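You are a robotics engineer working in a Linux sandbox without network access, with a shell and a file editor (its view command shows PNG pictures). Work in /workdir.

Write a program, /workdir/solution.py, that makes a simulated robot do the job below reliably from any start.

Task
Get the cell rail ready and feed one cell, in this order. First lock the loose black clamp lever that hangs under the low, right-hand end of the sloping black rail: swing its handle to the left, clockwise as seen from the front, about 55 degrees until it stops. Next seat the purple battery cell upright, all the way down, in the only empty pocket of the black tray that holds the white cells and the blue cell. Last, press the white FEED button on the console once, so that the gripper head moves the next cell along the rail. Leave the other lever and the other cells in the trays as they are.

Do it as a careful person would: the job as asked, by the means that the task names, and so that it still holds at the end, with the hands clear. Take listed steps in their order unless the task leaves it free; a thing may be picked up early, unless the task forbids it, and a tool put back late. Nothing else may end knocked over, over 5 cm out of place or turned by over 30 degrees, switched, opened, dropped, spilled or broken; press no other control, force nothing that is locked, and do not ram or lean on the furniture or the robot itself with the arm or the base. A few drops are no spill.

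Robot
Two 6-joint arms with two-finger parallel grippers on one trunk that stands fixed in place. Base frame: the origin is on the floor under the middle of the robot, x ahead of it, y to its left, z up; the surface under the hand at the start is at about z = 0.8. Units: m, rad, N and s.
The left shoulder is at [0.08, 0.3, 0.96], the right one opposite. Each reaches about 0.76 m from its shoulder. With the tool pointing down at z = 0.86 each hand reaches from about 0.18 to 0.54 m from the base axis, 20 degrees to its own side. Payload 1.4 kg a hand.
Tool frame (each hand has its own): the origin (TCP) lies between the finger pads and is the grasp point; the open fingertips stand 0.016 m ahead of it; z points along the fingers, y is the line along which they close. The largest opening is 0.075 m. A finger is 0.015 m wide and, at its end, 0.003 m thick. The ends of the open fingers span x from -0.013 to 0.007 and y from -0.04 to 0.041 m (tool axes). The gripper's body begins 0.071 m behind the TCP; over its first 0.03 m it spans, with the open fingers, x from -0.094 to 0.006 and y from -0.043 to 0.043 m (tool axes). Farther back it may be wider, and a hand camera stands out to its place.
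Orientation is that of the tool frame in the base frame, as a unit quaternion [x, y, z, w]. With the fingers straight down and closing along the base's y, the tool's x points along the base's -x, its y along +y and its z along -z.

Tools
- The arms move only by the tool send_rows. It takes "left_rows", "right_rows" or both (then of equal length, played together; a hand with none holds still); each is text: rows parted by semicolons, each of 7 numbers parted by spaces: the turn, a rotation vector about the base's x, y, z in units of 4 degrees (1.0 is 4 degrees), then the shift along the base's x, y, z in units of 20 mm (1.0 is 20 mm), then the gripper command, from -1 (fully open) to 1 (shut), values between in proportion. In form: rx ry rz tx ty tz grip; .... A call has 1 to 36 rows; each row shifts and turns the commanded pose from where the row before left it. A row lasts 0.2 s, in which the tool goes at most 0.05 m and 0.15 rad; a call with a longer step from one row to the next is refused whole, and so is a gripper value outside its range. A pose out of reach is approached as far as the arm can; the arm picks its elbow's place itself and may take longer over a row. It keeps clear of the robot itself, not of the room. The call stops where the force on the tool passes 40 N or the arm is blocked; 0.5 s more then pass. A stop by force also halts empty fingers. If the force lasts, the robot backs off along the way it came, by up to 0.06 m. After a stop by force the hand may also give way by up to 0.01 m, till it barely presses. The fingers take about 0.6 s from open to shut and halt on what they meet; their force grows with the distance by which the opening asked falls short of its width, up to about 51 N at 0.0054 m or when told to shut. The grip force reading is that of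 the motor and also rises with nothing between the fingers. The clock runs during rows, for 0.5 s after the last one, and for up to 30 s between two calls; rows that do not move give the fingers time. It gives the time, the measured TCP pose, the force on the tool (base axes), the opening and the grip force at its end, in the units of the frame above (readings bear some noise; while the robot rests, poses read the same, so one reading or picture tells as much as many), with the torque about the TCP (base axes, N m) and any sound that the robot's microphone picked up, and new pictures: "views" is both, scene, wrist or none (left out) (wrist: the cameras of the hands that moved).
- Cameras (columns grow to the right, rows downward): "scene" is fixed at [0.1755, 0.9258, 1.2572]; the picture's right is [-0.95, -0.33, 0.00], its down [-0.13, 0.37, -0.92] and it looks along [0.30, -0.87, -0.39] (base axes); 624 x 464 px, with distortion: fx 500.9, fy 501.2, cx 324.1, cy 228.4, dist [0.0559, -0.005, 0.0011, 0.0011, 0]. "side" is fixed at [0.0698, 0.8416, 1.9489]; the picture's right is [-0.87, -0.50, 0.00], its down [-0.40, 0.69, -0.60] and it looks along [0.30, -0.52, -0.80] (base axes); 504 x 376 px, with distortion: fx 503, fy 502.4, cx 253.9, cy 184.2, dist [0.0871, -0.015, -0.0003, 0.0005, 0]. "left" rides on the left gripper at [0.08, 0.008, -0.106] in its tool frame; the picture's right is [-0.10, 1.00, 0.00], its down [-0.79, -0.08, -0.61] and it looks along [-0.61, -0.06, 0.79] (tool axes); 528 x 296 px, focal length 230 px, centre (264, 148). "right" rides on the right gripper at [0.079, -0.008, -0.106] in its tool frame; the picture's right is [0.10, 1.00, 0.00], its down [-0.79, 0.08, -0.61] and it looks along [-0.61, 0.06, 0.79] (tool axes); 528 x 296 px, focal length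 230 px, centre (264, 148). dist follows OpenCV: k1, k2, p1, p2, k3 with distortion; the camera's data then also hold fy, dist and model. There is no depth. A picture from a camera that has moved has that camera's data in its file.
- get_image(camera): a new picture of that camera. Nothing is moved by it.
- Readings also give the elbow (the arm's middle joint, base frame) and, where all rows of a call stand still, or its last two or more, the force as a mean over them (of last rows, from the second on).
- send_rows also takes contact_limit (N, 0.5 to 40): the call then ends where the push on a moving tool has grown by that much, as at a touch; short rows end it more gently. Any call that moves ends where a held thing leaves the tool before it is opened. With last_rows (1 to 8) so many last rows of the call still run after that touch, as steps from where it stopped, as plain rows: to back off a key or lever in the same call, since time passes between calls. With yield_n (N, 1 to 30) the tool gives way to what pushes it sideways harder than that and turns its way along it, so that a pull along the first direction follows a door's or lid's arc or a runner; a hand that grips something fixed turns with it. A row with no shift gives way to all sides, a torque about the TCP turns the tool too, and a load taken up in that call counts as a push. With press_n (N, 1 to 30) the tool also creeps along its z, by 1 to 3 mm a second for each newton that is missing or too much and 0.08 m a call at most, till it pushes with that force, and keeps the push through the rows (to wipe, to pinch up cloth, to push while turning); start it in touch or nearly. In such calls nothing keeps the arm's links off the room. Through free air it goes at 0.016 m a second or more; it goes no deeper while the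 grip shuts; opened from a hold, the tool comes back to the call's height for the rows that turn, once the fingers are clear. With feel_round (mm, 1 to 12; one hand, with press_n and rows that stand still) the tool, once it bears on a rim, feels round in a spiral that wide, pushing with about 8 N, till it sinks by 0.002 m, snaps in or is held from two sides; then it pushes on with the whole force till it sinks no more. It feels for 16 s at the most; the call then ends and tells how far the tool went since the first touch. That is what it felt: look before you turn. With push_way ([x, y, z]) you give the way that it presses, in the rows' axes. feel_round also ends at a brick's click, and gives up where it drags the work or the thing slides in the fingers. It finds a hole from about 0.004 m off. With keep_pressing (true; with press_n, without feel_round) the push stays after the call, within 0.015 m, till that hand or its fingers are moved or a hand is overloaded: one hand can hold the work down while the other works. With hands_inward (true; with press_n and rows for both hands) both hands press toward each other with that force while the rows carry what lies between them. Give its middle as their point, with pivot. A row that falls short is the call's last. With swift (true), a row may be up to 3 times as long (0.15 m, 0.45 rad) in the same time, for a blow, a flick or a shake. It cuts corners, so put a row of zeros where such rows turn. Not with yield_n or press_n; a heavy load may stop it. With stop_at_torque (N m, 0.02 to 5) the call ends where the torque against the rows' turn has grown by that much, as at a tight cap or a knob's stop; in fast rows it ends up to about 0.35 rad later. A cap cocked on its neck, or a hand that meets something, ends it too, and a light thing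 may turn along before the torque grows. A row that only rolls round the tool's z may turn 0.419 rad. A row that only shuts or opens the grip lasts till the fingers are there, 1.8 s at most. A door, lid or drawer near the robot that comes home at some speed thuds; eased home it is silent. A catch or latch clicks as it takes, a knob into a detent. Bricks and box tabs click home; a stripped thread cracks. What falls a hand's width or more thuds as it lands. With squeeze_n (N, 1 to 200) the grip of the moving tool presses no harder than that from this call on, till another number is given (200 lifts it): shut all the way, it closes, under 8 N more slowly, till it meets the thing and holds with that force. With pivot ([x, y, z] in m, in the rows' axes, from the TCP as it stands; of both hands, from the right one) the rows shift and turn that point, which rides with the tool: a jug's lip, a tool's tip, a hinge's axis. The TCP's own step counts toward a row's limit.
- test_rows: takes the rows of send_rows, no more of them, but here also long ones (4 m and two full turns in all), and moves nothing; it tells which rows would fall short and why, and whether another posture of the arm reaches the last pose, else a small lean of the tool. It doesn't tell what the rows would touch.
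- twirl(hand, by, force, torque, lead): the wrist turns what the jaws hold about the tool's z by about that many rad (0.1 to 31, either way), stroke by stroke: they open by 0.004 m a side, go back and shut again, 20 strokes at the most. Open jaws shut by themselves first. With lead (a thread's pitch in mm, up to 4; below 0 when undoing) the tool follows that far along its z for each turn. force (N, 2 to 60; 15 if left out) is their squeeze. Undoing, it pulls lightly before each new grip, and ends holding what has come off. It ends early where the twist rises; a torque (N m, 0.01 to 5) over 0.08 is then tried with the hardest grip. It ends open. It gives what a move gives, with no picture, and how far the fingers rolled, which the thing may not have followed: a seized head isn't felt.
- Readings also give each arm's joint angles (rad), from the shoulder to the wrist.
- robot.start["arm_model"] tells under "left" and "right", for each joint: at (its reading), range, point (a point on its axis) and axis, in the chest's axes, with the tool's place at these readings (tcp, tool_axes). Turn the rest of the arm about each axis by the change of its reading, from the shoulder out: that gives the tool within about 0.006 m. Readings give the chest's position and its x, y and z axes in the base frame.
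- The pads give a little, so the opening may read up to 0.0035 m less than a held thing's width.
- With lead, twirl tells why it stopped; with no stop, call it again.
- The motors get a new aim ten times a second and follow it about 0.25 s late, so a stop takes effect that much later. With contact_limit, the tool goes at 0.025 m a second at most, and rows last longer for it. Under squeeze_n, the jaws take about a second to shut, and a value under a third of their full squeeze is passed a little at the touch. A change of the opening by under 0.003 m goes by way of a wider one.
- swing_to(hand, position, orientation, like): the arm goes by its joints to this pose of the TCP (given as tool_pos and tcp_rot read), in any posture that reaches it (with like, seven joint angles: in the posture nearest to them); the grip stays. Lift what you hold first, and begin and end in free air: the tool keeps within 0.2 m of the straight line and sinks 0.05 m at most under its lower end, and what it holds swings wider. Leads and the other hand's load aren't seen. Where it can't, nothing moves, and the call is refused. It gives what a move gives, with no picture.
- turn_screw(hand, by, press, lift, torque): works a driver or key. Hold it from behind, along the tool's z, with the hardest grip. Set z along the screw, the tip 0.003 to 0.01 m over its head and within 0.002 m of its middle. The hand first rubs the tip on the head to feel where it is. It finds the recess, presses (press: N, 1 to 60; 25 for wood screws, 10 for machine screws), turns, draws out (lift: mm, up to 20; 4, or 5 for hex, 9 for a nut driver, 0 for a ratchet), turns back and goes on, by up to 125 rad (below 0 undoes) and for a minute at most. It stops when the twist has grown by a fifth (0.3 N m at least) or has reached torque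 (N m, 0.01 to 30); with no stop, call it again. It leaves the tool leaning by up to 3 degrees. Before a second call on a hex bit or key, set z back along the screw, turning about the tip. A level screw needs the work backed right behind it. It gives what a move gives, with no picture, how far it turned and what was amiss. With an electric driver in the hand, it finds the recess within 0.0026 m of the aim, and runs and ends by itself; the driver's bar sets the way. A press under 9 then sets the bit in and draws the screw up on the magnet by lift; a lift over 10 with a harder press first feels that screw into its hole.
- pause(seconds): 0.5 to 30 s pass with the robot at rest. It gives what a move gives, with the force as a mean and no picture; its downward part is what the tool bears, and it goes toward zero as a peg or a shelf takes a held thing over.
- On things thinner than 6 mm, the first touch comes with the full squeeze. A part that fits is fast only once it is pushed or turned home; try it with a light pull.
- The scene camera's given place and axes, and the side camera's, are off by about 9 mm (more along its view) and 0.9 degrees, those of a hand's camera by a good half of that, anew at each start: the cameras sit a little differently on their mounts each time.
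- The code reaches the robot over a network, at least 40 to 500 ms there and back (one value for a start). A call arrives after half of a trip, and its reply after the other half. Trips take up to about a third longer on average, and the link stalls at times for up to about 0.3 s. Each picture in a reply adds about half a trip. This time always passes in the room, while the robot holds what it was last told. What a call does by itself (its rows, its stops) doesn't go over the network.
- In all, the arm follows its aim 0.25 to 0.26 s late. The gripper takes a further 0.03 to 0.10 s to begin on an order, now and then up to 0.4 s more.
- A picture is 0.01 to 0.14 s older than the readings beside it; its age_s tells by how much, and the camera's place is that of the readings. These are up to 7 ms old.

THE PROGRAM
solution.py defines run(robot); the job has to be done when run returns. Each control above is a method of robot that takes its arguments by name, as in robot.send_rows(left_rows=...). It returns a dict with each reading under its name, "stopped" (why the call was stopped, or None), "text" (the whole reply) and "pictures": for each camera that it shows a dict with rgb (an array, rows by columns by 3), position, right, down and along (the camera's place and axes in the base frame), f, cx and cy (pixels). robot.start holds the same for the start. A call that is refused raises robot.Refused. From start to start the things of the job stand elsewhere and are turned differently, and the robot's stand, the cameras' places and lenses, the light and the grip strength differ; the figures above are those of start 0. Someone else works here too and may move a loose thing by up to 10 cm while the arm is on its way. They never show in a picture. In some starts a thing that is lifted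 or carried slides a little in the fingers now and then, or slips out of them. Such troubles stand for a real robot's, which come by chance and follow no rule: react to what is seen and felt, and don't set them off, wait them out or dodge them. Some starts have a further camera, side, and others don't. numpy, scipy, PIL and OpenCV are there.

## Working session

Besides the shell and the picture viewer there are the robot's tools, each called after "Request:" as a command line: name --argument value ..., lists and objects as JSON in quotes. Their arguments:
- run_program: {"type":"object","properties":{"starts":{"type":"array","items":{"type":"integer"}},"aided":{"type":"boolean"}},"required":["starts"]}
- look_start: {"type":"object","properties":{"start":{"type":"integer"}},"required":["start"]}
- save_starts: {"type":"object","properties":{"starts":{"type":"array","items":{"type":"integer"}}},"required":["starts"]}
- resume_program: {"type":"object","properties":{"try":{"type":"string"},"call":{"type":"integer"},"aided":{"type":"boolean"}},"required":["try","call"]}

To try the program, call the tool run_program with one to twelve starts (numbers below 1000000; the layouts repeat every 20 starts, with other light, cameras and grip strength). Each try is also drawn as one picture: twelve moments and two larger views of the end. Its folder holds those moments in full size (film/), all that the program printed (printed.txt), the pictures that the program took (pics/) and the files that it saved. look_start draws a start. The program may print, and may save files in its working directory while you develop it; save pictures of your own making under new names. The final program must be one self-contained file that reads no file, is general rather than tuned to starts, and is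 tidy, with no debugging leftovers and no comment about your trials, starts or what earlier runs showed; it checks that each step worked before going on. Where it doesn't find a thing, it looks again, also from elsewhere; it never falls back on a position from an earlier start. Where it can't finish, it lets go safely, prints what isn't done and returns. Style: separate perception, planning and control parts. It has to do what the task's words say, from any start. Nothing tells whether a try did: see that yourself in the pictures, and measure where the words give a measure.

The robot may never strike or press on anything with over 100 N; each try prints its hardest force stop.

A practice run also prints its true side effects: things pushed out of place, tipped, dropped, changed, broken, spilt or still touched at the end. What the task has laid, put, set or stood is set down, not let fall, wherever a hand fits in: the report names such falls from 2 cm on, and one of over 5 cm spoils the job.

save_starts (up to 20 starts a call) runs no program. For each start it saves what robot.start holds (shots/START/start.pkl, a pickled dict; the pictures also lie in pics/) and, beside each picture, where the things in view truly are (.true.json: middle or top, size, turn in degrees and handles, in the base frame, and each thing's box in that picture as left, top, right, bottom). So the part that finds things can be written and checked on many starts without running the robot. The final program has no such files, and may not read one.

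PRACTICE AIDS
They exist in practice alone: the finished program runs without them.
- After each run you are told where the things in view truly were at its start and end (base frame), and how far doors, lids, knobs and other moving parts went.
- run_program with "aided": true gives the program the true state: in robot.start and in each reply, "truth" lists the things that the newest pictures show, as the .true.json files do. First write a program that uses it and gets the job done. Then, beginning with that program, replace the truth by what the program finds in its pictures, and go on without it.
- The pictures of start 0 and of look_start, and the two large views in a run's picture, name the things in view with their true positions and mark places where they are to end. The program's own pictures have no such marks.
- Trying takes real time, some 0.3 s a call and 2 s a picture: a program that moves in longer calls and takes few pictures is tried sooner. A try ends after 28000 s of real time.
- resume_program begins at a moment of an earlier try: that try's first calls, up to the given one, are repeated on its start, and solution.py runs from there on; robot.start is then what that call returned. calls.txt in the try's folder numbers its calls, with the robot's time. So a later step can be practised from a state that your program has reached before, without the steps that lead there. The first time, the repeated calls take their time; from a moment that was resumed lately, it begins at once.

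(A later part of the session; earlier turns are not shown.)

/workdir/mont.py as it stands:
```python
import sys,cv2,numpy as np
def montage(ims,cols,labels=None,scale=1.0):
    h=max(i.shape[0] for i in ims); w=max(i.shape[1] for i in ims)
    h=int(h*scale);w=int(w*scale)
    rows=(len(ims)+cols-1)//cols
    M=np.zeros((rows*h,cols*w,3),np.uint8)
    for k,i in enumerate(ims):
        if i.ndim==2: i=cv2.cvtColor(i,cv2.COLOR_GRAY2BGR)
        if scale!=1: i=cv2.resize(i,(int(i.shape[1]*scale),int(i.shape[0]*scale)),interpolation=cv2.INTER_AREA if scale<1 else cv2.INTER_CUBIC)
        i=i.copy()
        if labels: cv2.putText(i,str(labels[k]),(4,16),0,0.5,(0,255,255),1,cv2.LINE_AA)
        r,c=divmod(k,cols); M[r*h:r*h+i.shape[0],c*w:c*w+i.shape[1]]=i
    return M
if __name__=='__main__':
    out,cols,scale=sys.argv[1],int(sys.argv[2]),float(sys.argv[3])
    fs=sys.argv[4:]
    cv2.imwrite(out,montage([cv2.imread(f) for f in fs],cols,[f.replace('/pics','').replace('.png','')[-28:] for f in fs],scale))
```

```bash
cd /workdir; cat > lst2.py <<'E'
import pickle,json,numpy as np,glob,sys,os
from scipy.spatial.transform import Rotation as Ro
np.set_printoptions(precision=4,suppress=True,linewidth=200)
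for s in sorted((int(x) for x in os.listdir('shots')),key=lambda s:(s%20,s)):
    d=pickle.load(open(f'shots/{s}/start.pkl','rb'))
    T={t['name']:t for t in json.load(open(f'shots/{s}/pics/000_scene.true.json'))['things']}
    g=lambda n,k: T.get(n,{}).get(k)
    print(s,len(d['pictures']),g('right black clamp lever','pivot'),g('purple returned cell','centre'),g('purple returned cell','tilt'),g('black infeed tray pocket eight','top'),d['pictures']['scene']['position'])
    for h in ('left','right'):
        R=Ro.from_quat(d[h+'_tcp_rot']).as_matrix();p=np.array(d[h+'_tool_pos']);c=d['pictures'][h]
        print('     ',h,R.T@(c['position']-p),R.T@c['right'],R.T@c['along'],c['f'],c['cx'],c['cy'])
E
python3 lst2.py
```

```text
0 4 [0.796, 0.229, 0.997] [0.336, 0.317, 0.835] 0 [0.432, 0.503, 0.803] [0.1755 0.9258 1.2572]
      left [ 0.0796  0.0072 -0.1062] [-0.0976  0.9952 -0.001 ] [-0.61   -0.0591  0.7902] 229.8 264.0 148.0
      right [ 0.079  -0.0075 -0.106 ] [0.0976 0.9951 0.0005] [-0.6086  0.0593  0.7912] 229.8 264.0 148.0
20 4 [0.796, 0.229, 0.997] [0.336, 0.317, 0.835] 0 [0.432, 0.503, 0.803] [-0.4147  0.8545  1.5023]
      left [ 0.0787  0.0075 -0.1061] [-0.1002  0.9949 -0.001 ] [-0.609  -0.0606  0.7909] 229.8 264.0 148.0
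      right [ 0.0796 -0.0076 -0.1059] [ 0.0948  0.9955 -0.0023] [-0.6086  0.0598  0.7912] 229.8 264.0 148.0
1 4 [0.796, -0.271, 0.997] [0.287, -0.221, 0.835] 0 [0.473, 0.003, 0.803] [-1.179  -2.1869  1.7123]
      left [ 0.0786  0.0073 -0.1063] [-0.0979  0.9952 -0.0001] [-0.6096 -0.0598  0.7905] 229.8 264.0 148.0
      right [ 0.0798 -0.0075 -0.1059] [0.0982 0.9951 0.0014] [-0.6084  0.0589  0.7915] 229.8 264.0 148.0
21 4 [0.796, -0.271, 0.997] [0.287, -0.221, 0.835] 0 [0.473, 0.003, 0.803] [-0.2173 -1.5292  1.3866]
      left [ 0.0787  0.0084 -0.1059] [-0.0977  0.9952  0.0013] [-0.6099 -0.0609  0.7902] 229.8 264.0 148.0
      right [ 0.0798 -0.0074 -0.1063] [0.097  0.9953 0.0009] [-0.6086  0.0586  0.7914] 229.8 264.0 148.0
2 4 [0.796, -0.271, 0.997] [0.427, -0.203, 0.835] 0 [0.592, 0.003, 0.803] [0.7832 0.841  1.1433]
      left [ 0.079   0.0073 -0.1063] [-0.1011  0.9949 -0.0001] [-0.6093 -0.0619  0.7904] 229.8 264.0 148.0
      right [ 0.0793 -0.0072 -0.1058] [0.0928 0.9957 0.0025] [-0.6092  0.0548  0.7911] 229.8 264.0 148.0
22 4 [0.796, -0.271, 0.997] [0.427, -0.203, 0.835] 0 None [0.7006 0.819  1.3319]
      left [ 0.0788  0.0071 -0.106 ] [-0.0957  0.9954 -0.0012] [-0.6092 -0.0577  0.7909] 229.8 264.0 148.0
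      right [ 0.0795 -0.0073 -0.1059] [0.0996 0.995  0.0009] [-0.6095  0.0603  0.7905] 229.8 264.0 148.0
3 4 [0.796, -0.371, 0.997] [0.294, -0.104, 0.835] 0 [0.499, -0.097, 0.803] [0.0216 1.1202 1.4834]
      left [ 0.0791  0.0072 -0.1062] [-0.0989  0.9951  0.0002] [-0.6094 -0.0607  0.7905] 229.8 264.0 148.0
      right [ 0.0792 -0.0074 -0.1061] [0.0969 0.9952 0.0009] [-0.6098  0.0586  0.7903] 229.8 264.0 148.0
23 4 [0.796, -0.371, 0.997] [0.294, -0.104, 0.835] 0 [0.499, -0.097, 0.803] [ 0.2718 -0.0108  1.9778]
      left [ 0.0796  0.0071 -0.1062] [-0.0982  0.9952  0.0005] [-0.608  -0.0604  0.7917] 229.8 264.0 148.0
      right [ 0.0794 -0.0076 -0.1059] [0.0977 0.9952 0.0029] [-0.6085  0.0574  0.7915] 229.8 264.0 148.0
4 4 [0.796, -0.271, 0.997] [0.27, -0.057, 0.835] 0 [0.484, 0.003, 0.803] [0.7234 1.1795 1.4827]
      left [ 0.0798  0.0066 -0.1064] [-0.0969  0.9953  0.0014] [-0.6092 -0.0604  0.7908] 229.8 264.0 148.0
      right [ 0.0791 -0.0072 -0.1058] [0.0976 0.9952 0.0018] [-0.6086  0.0583  0.7913] 229.8 264.0 148.0
24 4 [0.796, -0.271, 0.997] [0.27, -0.057, 0.835] 0 [0.484, 0.003, 0.803] [0.6986 1.2471 1.276 ]
      left [ 0.0786  0.0087 -0.1061] [-0.1004  0.9949 -0.0002] [-0.6078 -0.0612  0.7917] 229.8 264.0 148.0
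      right [ 0.0802 -0.0074 -0.1056] [0.0954 0.9954 0.    ] [-0.6083  0.0582  0.7915] 229.8 264.0 148.0
5 4 [0.796, -0.371, 0.997] [0.373, -0.306, 0.835] 0 [0.62, -0.097, 0.803] [ 0.2908 -0.0473  1.9477]
      left [ 0.0789  0.007  -0.1062] [-0.0973  0.9953 -0.0003] [-0.6086 -0.0593  0.7913] 229.8 264.0 148.0
      right [ 0.0793 -0.0074 -0.1059] [ 0.0987  0.9951 -0.0012] [-0.6084  0.0613  0.7912] 229.8 264.0 148.0
25 4 [0.796, -0.371, 0.997] [0.373, -0.306, 0.835] 0 [0.62, -0.097, 0.803] [-0.3092 -0.5453  1.2266]
      left [ 0.0795  0.0071 -0.106 ] [-0.0983  0.9952 -0.0014] [-0.6091 -0.0591  0.7909] 229.8 264.0 148.0
      right [ 0.0791 -0.0078 -0.1057] [ 0.0972  0.9952 -0.0015] [-0.6086  0.0607  0.7911] 229.8 264.0 148.0
6 4 [0.796, -0.371, 0.997] [0.283, -0.15, 0.835] 0 [0.413, -0.097, 0.803] [-0.015   1.5691  1.4382]
      left [ 0.0786  0.0082 -0.1064] [-0.0965  0.9953  0.0004] [-0.6103 -0.0596  0.7899] 229.8 264.0 148.0
      right [ 0.0799 -0.0076 -0.1058] [ 0.0969  0.9953 -0.001 ] [-0.61    0.06    0.7902] 229.8 264.0 148.0
26 4 [0.796, -0.371, 0.997] [0.283, -0.15, 0.835] 0 [0.413, -0.097, 0.803] [ 0.0736 -2.2201  1.3766]
      left [ 0.0794  0.0089 -0.106 ] [-0.0965  0.9953  0.0016] [-0.6092 -0.0603  0.7907] 229.8 264.0 148.0
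      right [ 0.08   -0.008  -0.1059] [ 0.0981  0.9952 -0.0013] [-0.6092  0.0609  0.7906] 229.8 264.0 148.0
7 4 [0.796, -0.371, 0.997] [0.349, -0.24, 0.835] 0 [0.595, -0.097, 0.803] [0.7974 0.775  1.3622]
      left [ 0.0788  0.0076 -0.1065] [-0.0985  0.9951  0.0011] [-0.6089 -0.0611  0.7909] 229.8 264.0 148.0
      right [ 0.0798 -0.0074 -0.1061] [0.0969 0.9952 0.0005] [-0.6098  0.059   0.7905] 229.8 264.0 148.0
27 4 [0.796, -0.371, 0.997] [0.349, -0.24, 0.835] 0 [0.595, -0.097, 0.803] [ 0.3574 -0.0252  1.9671]
      left [ 0.0791  0.0084 -0.1063] [-0.0957  0.9953 -0.0008] [-0.6086 -0.0581  0.7914] 229.8 264.0 148.0
      right [ 0.0798 -0.0082 -0.106 ] [ 0.0969  0.9953 -0.0015] [-0.6075  0.0604  0.792 ] 229.8 264.0 148.0
8 4 [0.796, -0.371, 0.997] [0.315, -0.229, 0.835] 0 [0.512, -0.097, 0.803] [0.0534 0.8215 1.1744]
      left [ 0.0789  0.007  -0.106 ] [-0.0978  0.9951  0.0011] [-0.6103 -0.0608  0.7898] 229.8 264.0 148.0
      right [ 0.0793 -0.0074 -0.1061] [0.0966 0.9954 0.0021] [-0.6087  0.0575  0.7914] 229.8 264.0 148.0
28 4 [0.796, -0.371, 0.997] [0.315, -0.229, 0.835] 0 [0.512, -0.097, 0.803] [0.7928 0.7799 1.3687]
      left [ 0.0803  0.0079 -0.1064] [-0.0979  0.9952 -0.0015] [-0.6106 -0.0589  0.7897] 229.8 264.0 148.0
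      right [ 0.0791 -0.0083 -0.106 ] [ 0.0983  0.9951 -0.0012] [-0.6101  0.0611  0.7899] 229.8 264.0 148.0
9 4 [0.796, -0.421, 0.997] [0.291, -0.367, 0.835] 0 [0.428, -0.147, 0.803] [ 0.4478 -0.3902  1.953 ]
      left [ 0.0802  0.0079 -0.106 ] [-0.0965  0.9953 -0.0016] [-0.6084 -0.0577  0.7915] 229.8 264.0 148.0
      right [ 0.0796 -0.008  -0.1062] [0.0973 0.9952 0.0001] [-0.6102  0.0595  0.79  ] 229.8 264.0 148.0
29 4 [0.796, -0.421, 0.997] [0.291, -0.367, 0.835] 0 [0.428, -0.147, 0.803] [ 0.1324 -1.7669  1.2688]
      left [ 0.0786  0.0072 -0.1062] [-0.0988  0.9951  0.0012] [-0.607  -0.0611  0.7923] 229.8 264.0 148.0
      right [ 0.0795 -0.0074 -0.1057] [0.0992 0.995  0.0007] [-0.6093  0.0602  0.7908] 229.8 264.0 148.0
10 4 [0.796, 0.229, 0.997] [0.274, 0.31, 0.835] 0 [0.441, 0.503, 0.803] [0.1719 0.9281 1.2723]
      left [ 0.0788  0.0083 -0.1064] [-0.0971  0.9953 -0.0008] [-0.6081 -0.0587  0.7917] 229.8 264.0 148.0
      right [ 0.0801 -0.0078 -0.1061] [0.0985 0.9951 0.0018] [-0.6096  0.0589  0.7905] 229.8 264.0 148.0
30 4 [0.796, 0.229, 0.997] [0.274, 0.31, 0.835] 0 [0.441, 0.503, 0.803] [-0.1174  0.8024  1.166 ]
      left [ 0.0785  0.0074 -0.1058] [-0.1007  0.995   0.0013] [-0.6076 -0.0624  0.7918] 229.8 264.0 148.0
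      right [ 0.0796 -0.0076 -0.1061] [0.0949 0.9955 0.    ] [-0.6094  0.0581  0.7907] 229.8 264.0 148.0
11 4 [0.796, -0.271, 0.997] [0.308, -0.067, 0.835] 0 [0.49, 0.003, 0.803] [0.7183 0.8718 1.2306]
      left [ 0.08    0.0085 -0.1063] [-0.0972  0.9952  0.0005] [-0.6093 -0.06    0.7906] 229.8 264.0 148.0
      right [ 0.0794 -0.0084 -0.106 ] [ 0.0963  0.9953 -0.0015] [-0.6085  0.0601  0.7913] 229.8 264.0 148.0
31 4 [0.796, -0.271, 0.997] [0.308, -0.067, 0.835] 0 [0.49, 0.003, 0.803] [0.7156 1.5271 1.6884]
      left [ 0.0787  0.0076 -0.1064] [-0.0964  0.9954 -0.0009] [-0.6081 -0.0582  0.7917] 229.8 264.0 148.0
      right [ 0.0796 -0.0074 -0.1063] [ 0.098   0.9951 -0.0005] [-0.608   0.0602  0.7917] 229.8 264.0 148.0
12 4 [0.796, -0.371, 0.997] [0.275, -0.277, 0.811] 90 [0.411, -0.097, 0.803] [-1.0703 -1.6987  1.3437]
      left [ 0.0787  0.0079 -0.106 ] [-0.0978  0.9953 -0.0011] [-0.6093 -0.059   0.7907] 229.8 264.0 148.0
      right [ 0.0797 -0.0076 -0.1059] [ 0.0967  0.9953 -0.0002] [-0.6083  0.0593  0.7915] 229.8 264.0 148.0
32 4 [0.796, -0.371, 0.997] [0.275, -0.277, 0.811] 90 [0.411, -0.097, 0.803] [ 0.0618 -1.7332  1.2793]
      left [ 0.0792  0.0087 -0.106 ] [-0.098   0.9952  0.002 ] [-0.6086 -0.0614  0.7911] 229.8 264.0 148.0
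      right [ 0.0803 -0.0079 -0.1057] [0.0966 0.9953 0.002 ] [-0.6093  0.0576  0.7909] 229.8 264.0 148.0
13 4 [0.796, -0.271, 0.997] [0.417, -0.066, 0.835] 0 [0.629, 0.003, 0.803] [0.7713 0.848  1.1633]
      left [ 0.0795  0.009  -0.1062] [-0.0978  0.9952 -0.0002] [-0.6096 -0.0598  0.7906] 229.8 264.0 148.0
      right [ 0.0807 -0.0079 -0.1051] [0.0971 0.9953 0.0012] [-0.6082  0.0585  0.7916] 229.8 264.0 148.0
33 4 [0.796, -0.271, 0.997] [0.417, -0.066, 0.835] 0 None [-0.0792  1.4892  1.4636]
      left [ 0.0803  0.008  -0.1063] [-0.0973  0.9953  0.0031] [-0.6083 -0.0618  0.7913] 229.8 264.0 148.0
      right [ 0.0794 -0.008  -0.1059] [0.097  0.9953 0.0023] [-0.6077  0.0575  0.7921] 229.8 264.0 148.0
14 4 [0.796, -0.271, 0.997] [0.413, -0.127, 0.835] 0 [0.593, 0.003, 0.803] [0.2694 0.157  1.8843]
      left [ 0.0805  0.008  -0.1064] [-0.0971  0.9952 -0.0018] [-0.6091 -0.058   0.7909] 229.8 264.0 148.0
      right [ 0.0794 -0.0082 -0.106 ] [0.0977 0.9952 0.0005] [-0.6105  0.0597  0.7897] 229.8 264.0 148.0
34 4 [0.796, -0.271, 0.997] [0.413, -0.127, 0.835] 0 [0.593, 0.003, 0.803] [0.1368 1.1451 1.3852]
      left [ 0.0783  0.0077 -0.1061] [-0.0987  0.9951 -0.0029] [-0.6093 -0.0582  0.7908] 229.8 264.0 148.0
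      right [ 0.0798 -0.0073 -0.1059] [ 0.0973  0.9952 -0.0027] [-0.6096  0.0617  0.7902] 229.8 264.0 148.0
15 4 [0.796, -0.371, 0.997] [0.437, -0.303, 0.835] 0 [0.638, -0.097, 0.803] [0.4653 0.0691 1.9378]
      left [ 0.079   0.0084 -0.1064] [-0.098   0.9952 -0.0002] [-0.6085 -0.0597  0.7913] 229.8 264.0 148.0
      right [ 0.08   -0.0079 -0.106 ] [ 0.0958  0.9954 -0.0002] [-0.6086  0.0587  0.7913] 229.8 264.0 148.0
35 4 [0.796, -0.371, 0.997] [0.437, -0.303, 0.835] 0 [0.638, -0.097, 0.803] [0.637  0.7938 1.3815]
      left [ 0.0786  0.0069 -0.1064] [-0.0967  0.9953  0.0008] [-0.6096 -0.0598  0.7905] 229.8 264.0 148.0
      right [ 0.0797 -0.0076 -0.1059] [0.0998 0.9949 0.0002] [-0.61    0.0609  0.7901] 229.8 264.0 148.0
16 4 [0.796, -0.371, 0.997] [0.353, -0.154, 0.835] 0 [0.618, -0.097, 0.803] [0.8035 0.7793 1.3455]
      left [ 0.079   0.0073 -0.1061] [-0.0981  0.9952 -0.0007] [-0.6078 -0.0594  0.7919] 229.8 264.0 148.0
      right [ 0.0796 -0.0072 -0.1059] [ 0.0979  0.9951 -0.0018] [-0.6081  0.0611  0.7915] 229.8 264.0 148.0
36 4 [0.796, -0.371, 0.997] [0.353, -0.154, 0.835] 0 [0.618, -0.097, 0.803] [ 0.2891 -0.9782  1.1689]
      left [ 0.079  0.008 -0.106] [-0.099   0.9951  0.0019] [-0.6099 -0.0623  0.7901] 229.8 264.0 148.0
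      right [ 0.0802 -0.0075 -0.1061] [0.0974 0.9953 0.0014] [-0.6089  0.0586  0.791 ] 229.8 264.0 148.0
17 4 [0.796, -0.271, 0.997] [0.242, -0.237, 0.835] 0 [0.457, 0.003, 0.803] [-0.5168 -1.4092  1.3517]
      left [ 0.0787  0.0083 -0.1062] [-0.0976  0.9952 -0.0005] [-0.6085 -0.0591  0.7913] 229.8 264.0 148.0
      right [ 0.0799 -0.0078 -0.106 ] [ 0.0982  0.9951 -0.0003] [-0.6095  0.0604  0.7904] 229.8 264.0 148.0
37 4 [0.796, -0.271, 0.997] [0.242, -0.237, 0.835] 0 [0.457, 0.003, 0.803] [-0.0453 -1.2056  1.2831]
      left [ 0.0788  0.0076 -0.1061] [-0.0968  0.9952 -0.0029] [-0.6098 -0.057   0.7905] 229.8 264.0 148.0
      right [ 0.0797 -0.0077 -0.1058] [ 0.096   0.9954 -0.0017] [-0.6098  0.0602  0.7903] 229.8 264.0 148.0
18 4 [0.796, 0.229, 0.997] [0.394, 0.281, 0.835] 0 [0.6, 0.503, 0.803] [-0.1997  0.6818  1.1655]
      left [ 0.0799  0.0073 -0.1065] [-0.0984  0.9951  0.0004] [-0.6081 -0.0605  0.7917] 229.8 264.0 148.0
      right [ 0.0789 -0.0077 -0.1059] [ 0.0956  0.9955 -0.0009] [-0.608   0.059   0.7917] 229.8 264.0 148.0
38 4 [0.796, 0.229, 0.997] [0.394, 0.281, 0.835] 0 [0.6, 0.503, 0.803] [0.2609 0.9486 1.2742]
      left [ 0.0785  0.0083 -0.1063] [-0.0994  0.995   0.0016] [-0.6091 -0.0621  0.7907] 229.8 264.0 148.0
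      right [ 0.0798 -0.0071 -0.106 ] [0.0948 0.9955 0.0026] [-0.6107  0.0561  0.7899] 229.8 264.0 148.0
19 4 [0.796, -0.271, 0.997] [0.292, -0.149, 0.835] 0 [0.483, 0.003, 0.803] [0.4654 0.9112 1.2782]
      left [ 0.0788  0.0066 -0.1061] [-0.0959  0.9954 -0.0007] [-0.6082 -0.0581  0.7916] 229.8 264.0 148.0
      right [ 0.0796 -0.0074 -0.1058] [0.0972 0.9952 0.0002] [-0.6093  0.0593  0.7907] 229.8 264.0 148.0
39 4 [0.796, -0.271, 0.997] [0.292, -0.149, 0.835] 0 [0.483, 0.003, 0.803] [-0.9082 -1.7074  1.3852]
      left [ 0.0794  0.0067 -0.1062] [-0.0978  0.9952  0.0001] [-0.6095 -0.06    0.7906] 229.8 264.0 148.0
      right [ 0.0793 -0.0072 -0.1057] [0.0975 0.9952 0.0009] [-0.6093  0.0589  0.7906] 229.8 264.0 148.0
```

Request:
look_start --start 12

```text
time_s: 0.0
left_tool_pos: [0.3968, 0.2997, 0.8853]
left_tcp_rot: [0.005, 1.0, 0.003, -0.001]
left_contact_force: [0.0, -0.3, 0.4]
left_torque: [0.02, 0.02, -0.02]
left_width: 0.075
left_grip_force: 0.1
left_joint angles: [0.005, 0.468, 0.0, 1.627, 1.051, 1.578, -0.005]
left_elbow: [0.1991, 0.2989, 1.1959]
right_tool_pos: [0.3982, -0.2989, 0.8844]
right_tcp_rot: [-0.004, 1.0, 0.0, 0.003]
right_contact_force: [0.4, 0.2, 0.6]
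right_torque: [0.03, 0.02, 0.01]
right_width: 0.075
right_grip_force: 0.0
right_joint angles: [0.003, 0.468, 0.0, 1.628, 1.04, 1.571, -0.003]
right_elbow: [0.199, -0.2989, 1.196]
chest position: [-0.0, -0.0001, 0.9599]
chest axes: [[1.0, 0.0, 0.0], [0.0, 1.0, 0.0], [0.0, 0.0, 1.0]]
pictures: runs/003_start12/pics/000_scene.png, runs/003_start12/pics/000_right.png, runs/003_start12/pics/000_left.png, runs/003_start12/pics/000_side.png
```

```bash
cd /workdir; python3 mont.py v/a.png 2 1.6 runs/003_start12/pics/000_scene.png runs/003_start12/pics/000_side.png shots/12/pics/000_side.png shots/32/pics/000_side.png; python3 mont.py v/b.png 3 1 shots/{20,21,23,25,27,30,36,37,38}/pics/000_scene.png; cat shots/*/pics/*scene.true.json | python3 -c "
import sys,re
print(sorted(set(re.findall(r'\"name\": \"([^\"]*)\"',sys.stdin.read()))))"; cat shots/9/pics/000_scene.true.json
```

```text
['black charge dial', 'black infeed tray', 'black infeed tray pocket eight', 'black pressure knob', 'black reset button', 'blue push button', 'blue returned cell', 'cleaning brush', 'green cycle button', 'green finished tray', 'green test button', 'labelled cell', 'new cell', 'orange charge button', 'purple returned cell', 'red air valve', 'red charger probe', 'red emergency stop', 'red main switch', 'red tester probe', 'right black clamp lever', 'sponge', 'tester contact pin', 'top right drawer', 'white feed button', 'yellow label button']
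{"time_s": 0.0, "things": [{"name": "right black clamp lever", "centre": [0.801, -0.433, 0.982], "handles": [[0.79, -0.45, 0.961]], "moves": "turns", "axis": [-1.0, 0.0, 0.0], "pivot": [0.796, -0.421, 0.997], "now": 55.0, "shut_open": [0.0, 55.0], "box": [517, 350, 535, 383]}, {"name": "purple returned cell", "centre": [0.291, -0.367, 0.835], "size": [0.021, 0.021, 0.07], "yaw": 63.0, "tilt": 0, "foot_top_z": [0.8, 0.87], "box": [250, 367, 264, 377]}, {"name": "black infeed tray pocket eight", "top": [0.428, -0.147, 0.803], "size": [0.024, 0.024], "yaw": -90.0}, {"name": "white feed button", "centre": [0.517, -0.229, 0.857], "handles": [[0.517, -0.229, 0.861]], "moves": "slides", "axis": [0.0, 0.0, -1.0], "now": -0.0, "shut_open": [0.0, 0.003], "box": [348, 283, 356, 290]}, {"name": "yellow label button", "centre": [0.517, -0.309, 0.857], "handles": [[0.517, -0.309, 0.861]], "moves": "slides", "axis": [0.0, 0.0, -1.0], "now": -0.0, "shut_open": [0.0, 0.003], "box": [354, 321, 363, 330]}, {"name": "blue push button", "centre": [0.517, -0.269, 0.857], "handles": [[0.517, -0.269, 0.861]], "moves": "slides", "axis": [0.0, 0.0, -1.0], "now": -0.0, "shut_open": [0.0, 0.003]}, {"name": "tester contact pin", "centre": [0.522, 0.288, 0.854], "moves": "slides", "axis": [0.0, 1.0, 0.0], "now": -0.0, "shut_open": [0.0, 0.004]}, {"name": "green cycle button", "centre": [0.517, -0.349, 0.857], "handles": [[0.517, -0.349, 0.861]], "moves": "slides", "axis": [0.0, 0.0, -1.0], "now": -0.0, "shut_open": [0.0, 0.003], "box": [358, 339, 367, 349]}, {"name": "black reset button", "centre": [0.517, -0.389, 0.857], "handles": [[0.517, -0.389, 0.861]], "moves": "slides", "axis": [0.0, 0.0, -1.0], "now": -0.0, "shut_open": [0.0, 0.003], "box": [362, 359, 371, 368]}, {"name": "new cell", "centre":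 [0.39, -0.147, 0.838], "size": [0.021, 0.021, 0.07], "yaw": -61.0, "tilt": 0, "foot_top_z": [0.803, 0.873], "box": [283, 254, 295, 269]}, {"name": "orange charge button", "centre": [0.52, 0.402, 0.845], "handles": [[0.52, 0.402, 0.849]], "moves": "slides", "axis": [0.0, 0.0, -1.0], "now": -0.0, "shut_open": [0.0, 0.003], "box": [304, 40, 311, 44]}, {"name": "red tester probe", "centre": [0.522, 0.18, 0.856], "handles": [[0.522, 0.179, 0.873]], "moves": "slides", "axis": [0.0, 1.0, 0.0], "now": 0.0, "shut_open": [0.0, 0.013], "box": [316, 109, 329, 126]}, {"name": "red emergency stop", "centre": [0.517, -0.442, 0.877], "handles": [[0.517, -0.442, 0.879]], "moves": "slides", "axis": [0.0, 0.0, -1.0], "now": 0.0, "shut_open": [0.0, 0.006], "box": [363, 382, 382, 401]}, {"name": "new cell", "centre": [0.39, -0.109, 0.838], "size": [0.021, 0.021, 0.07], "yaw": -99.0, "tilt": 0, "foot_top_z": [0.803, 0.873], "box": [280, 238, 292, 253]}, {"name": "blue returned cell", "centre": [0.428, -0.109, 0.838], "size": [0.021, 0.021, 0.07], "yaw": -70.0, "tilt": 0, "foot_top_z": [0.803, 0.873], "box": [297, 235, 309, 250]}, {"name": "red charger probe", "centre": [0.518, 0.471, 0.856], "handles": [[0.518, 0.47, 0.873]], "moves": "slides", "axis": [0.0, 1.0, 0.0], "now": 0.0, "shut_open": [0.0, 0.013]}]}
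```

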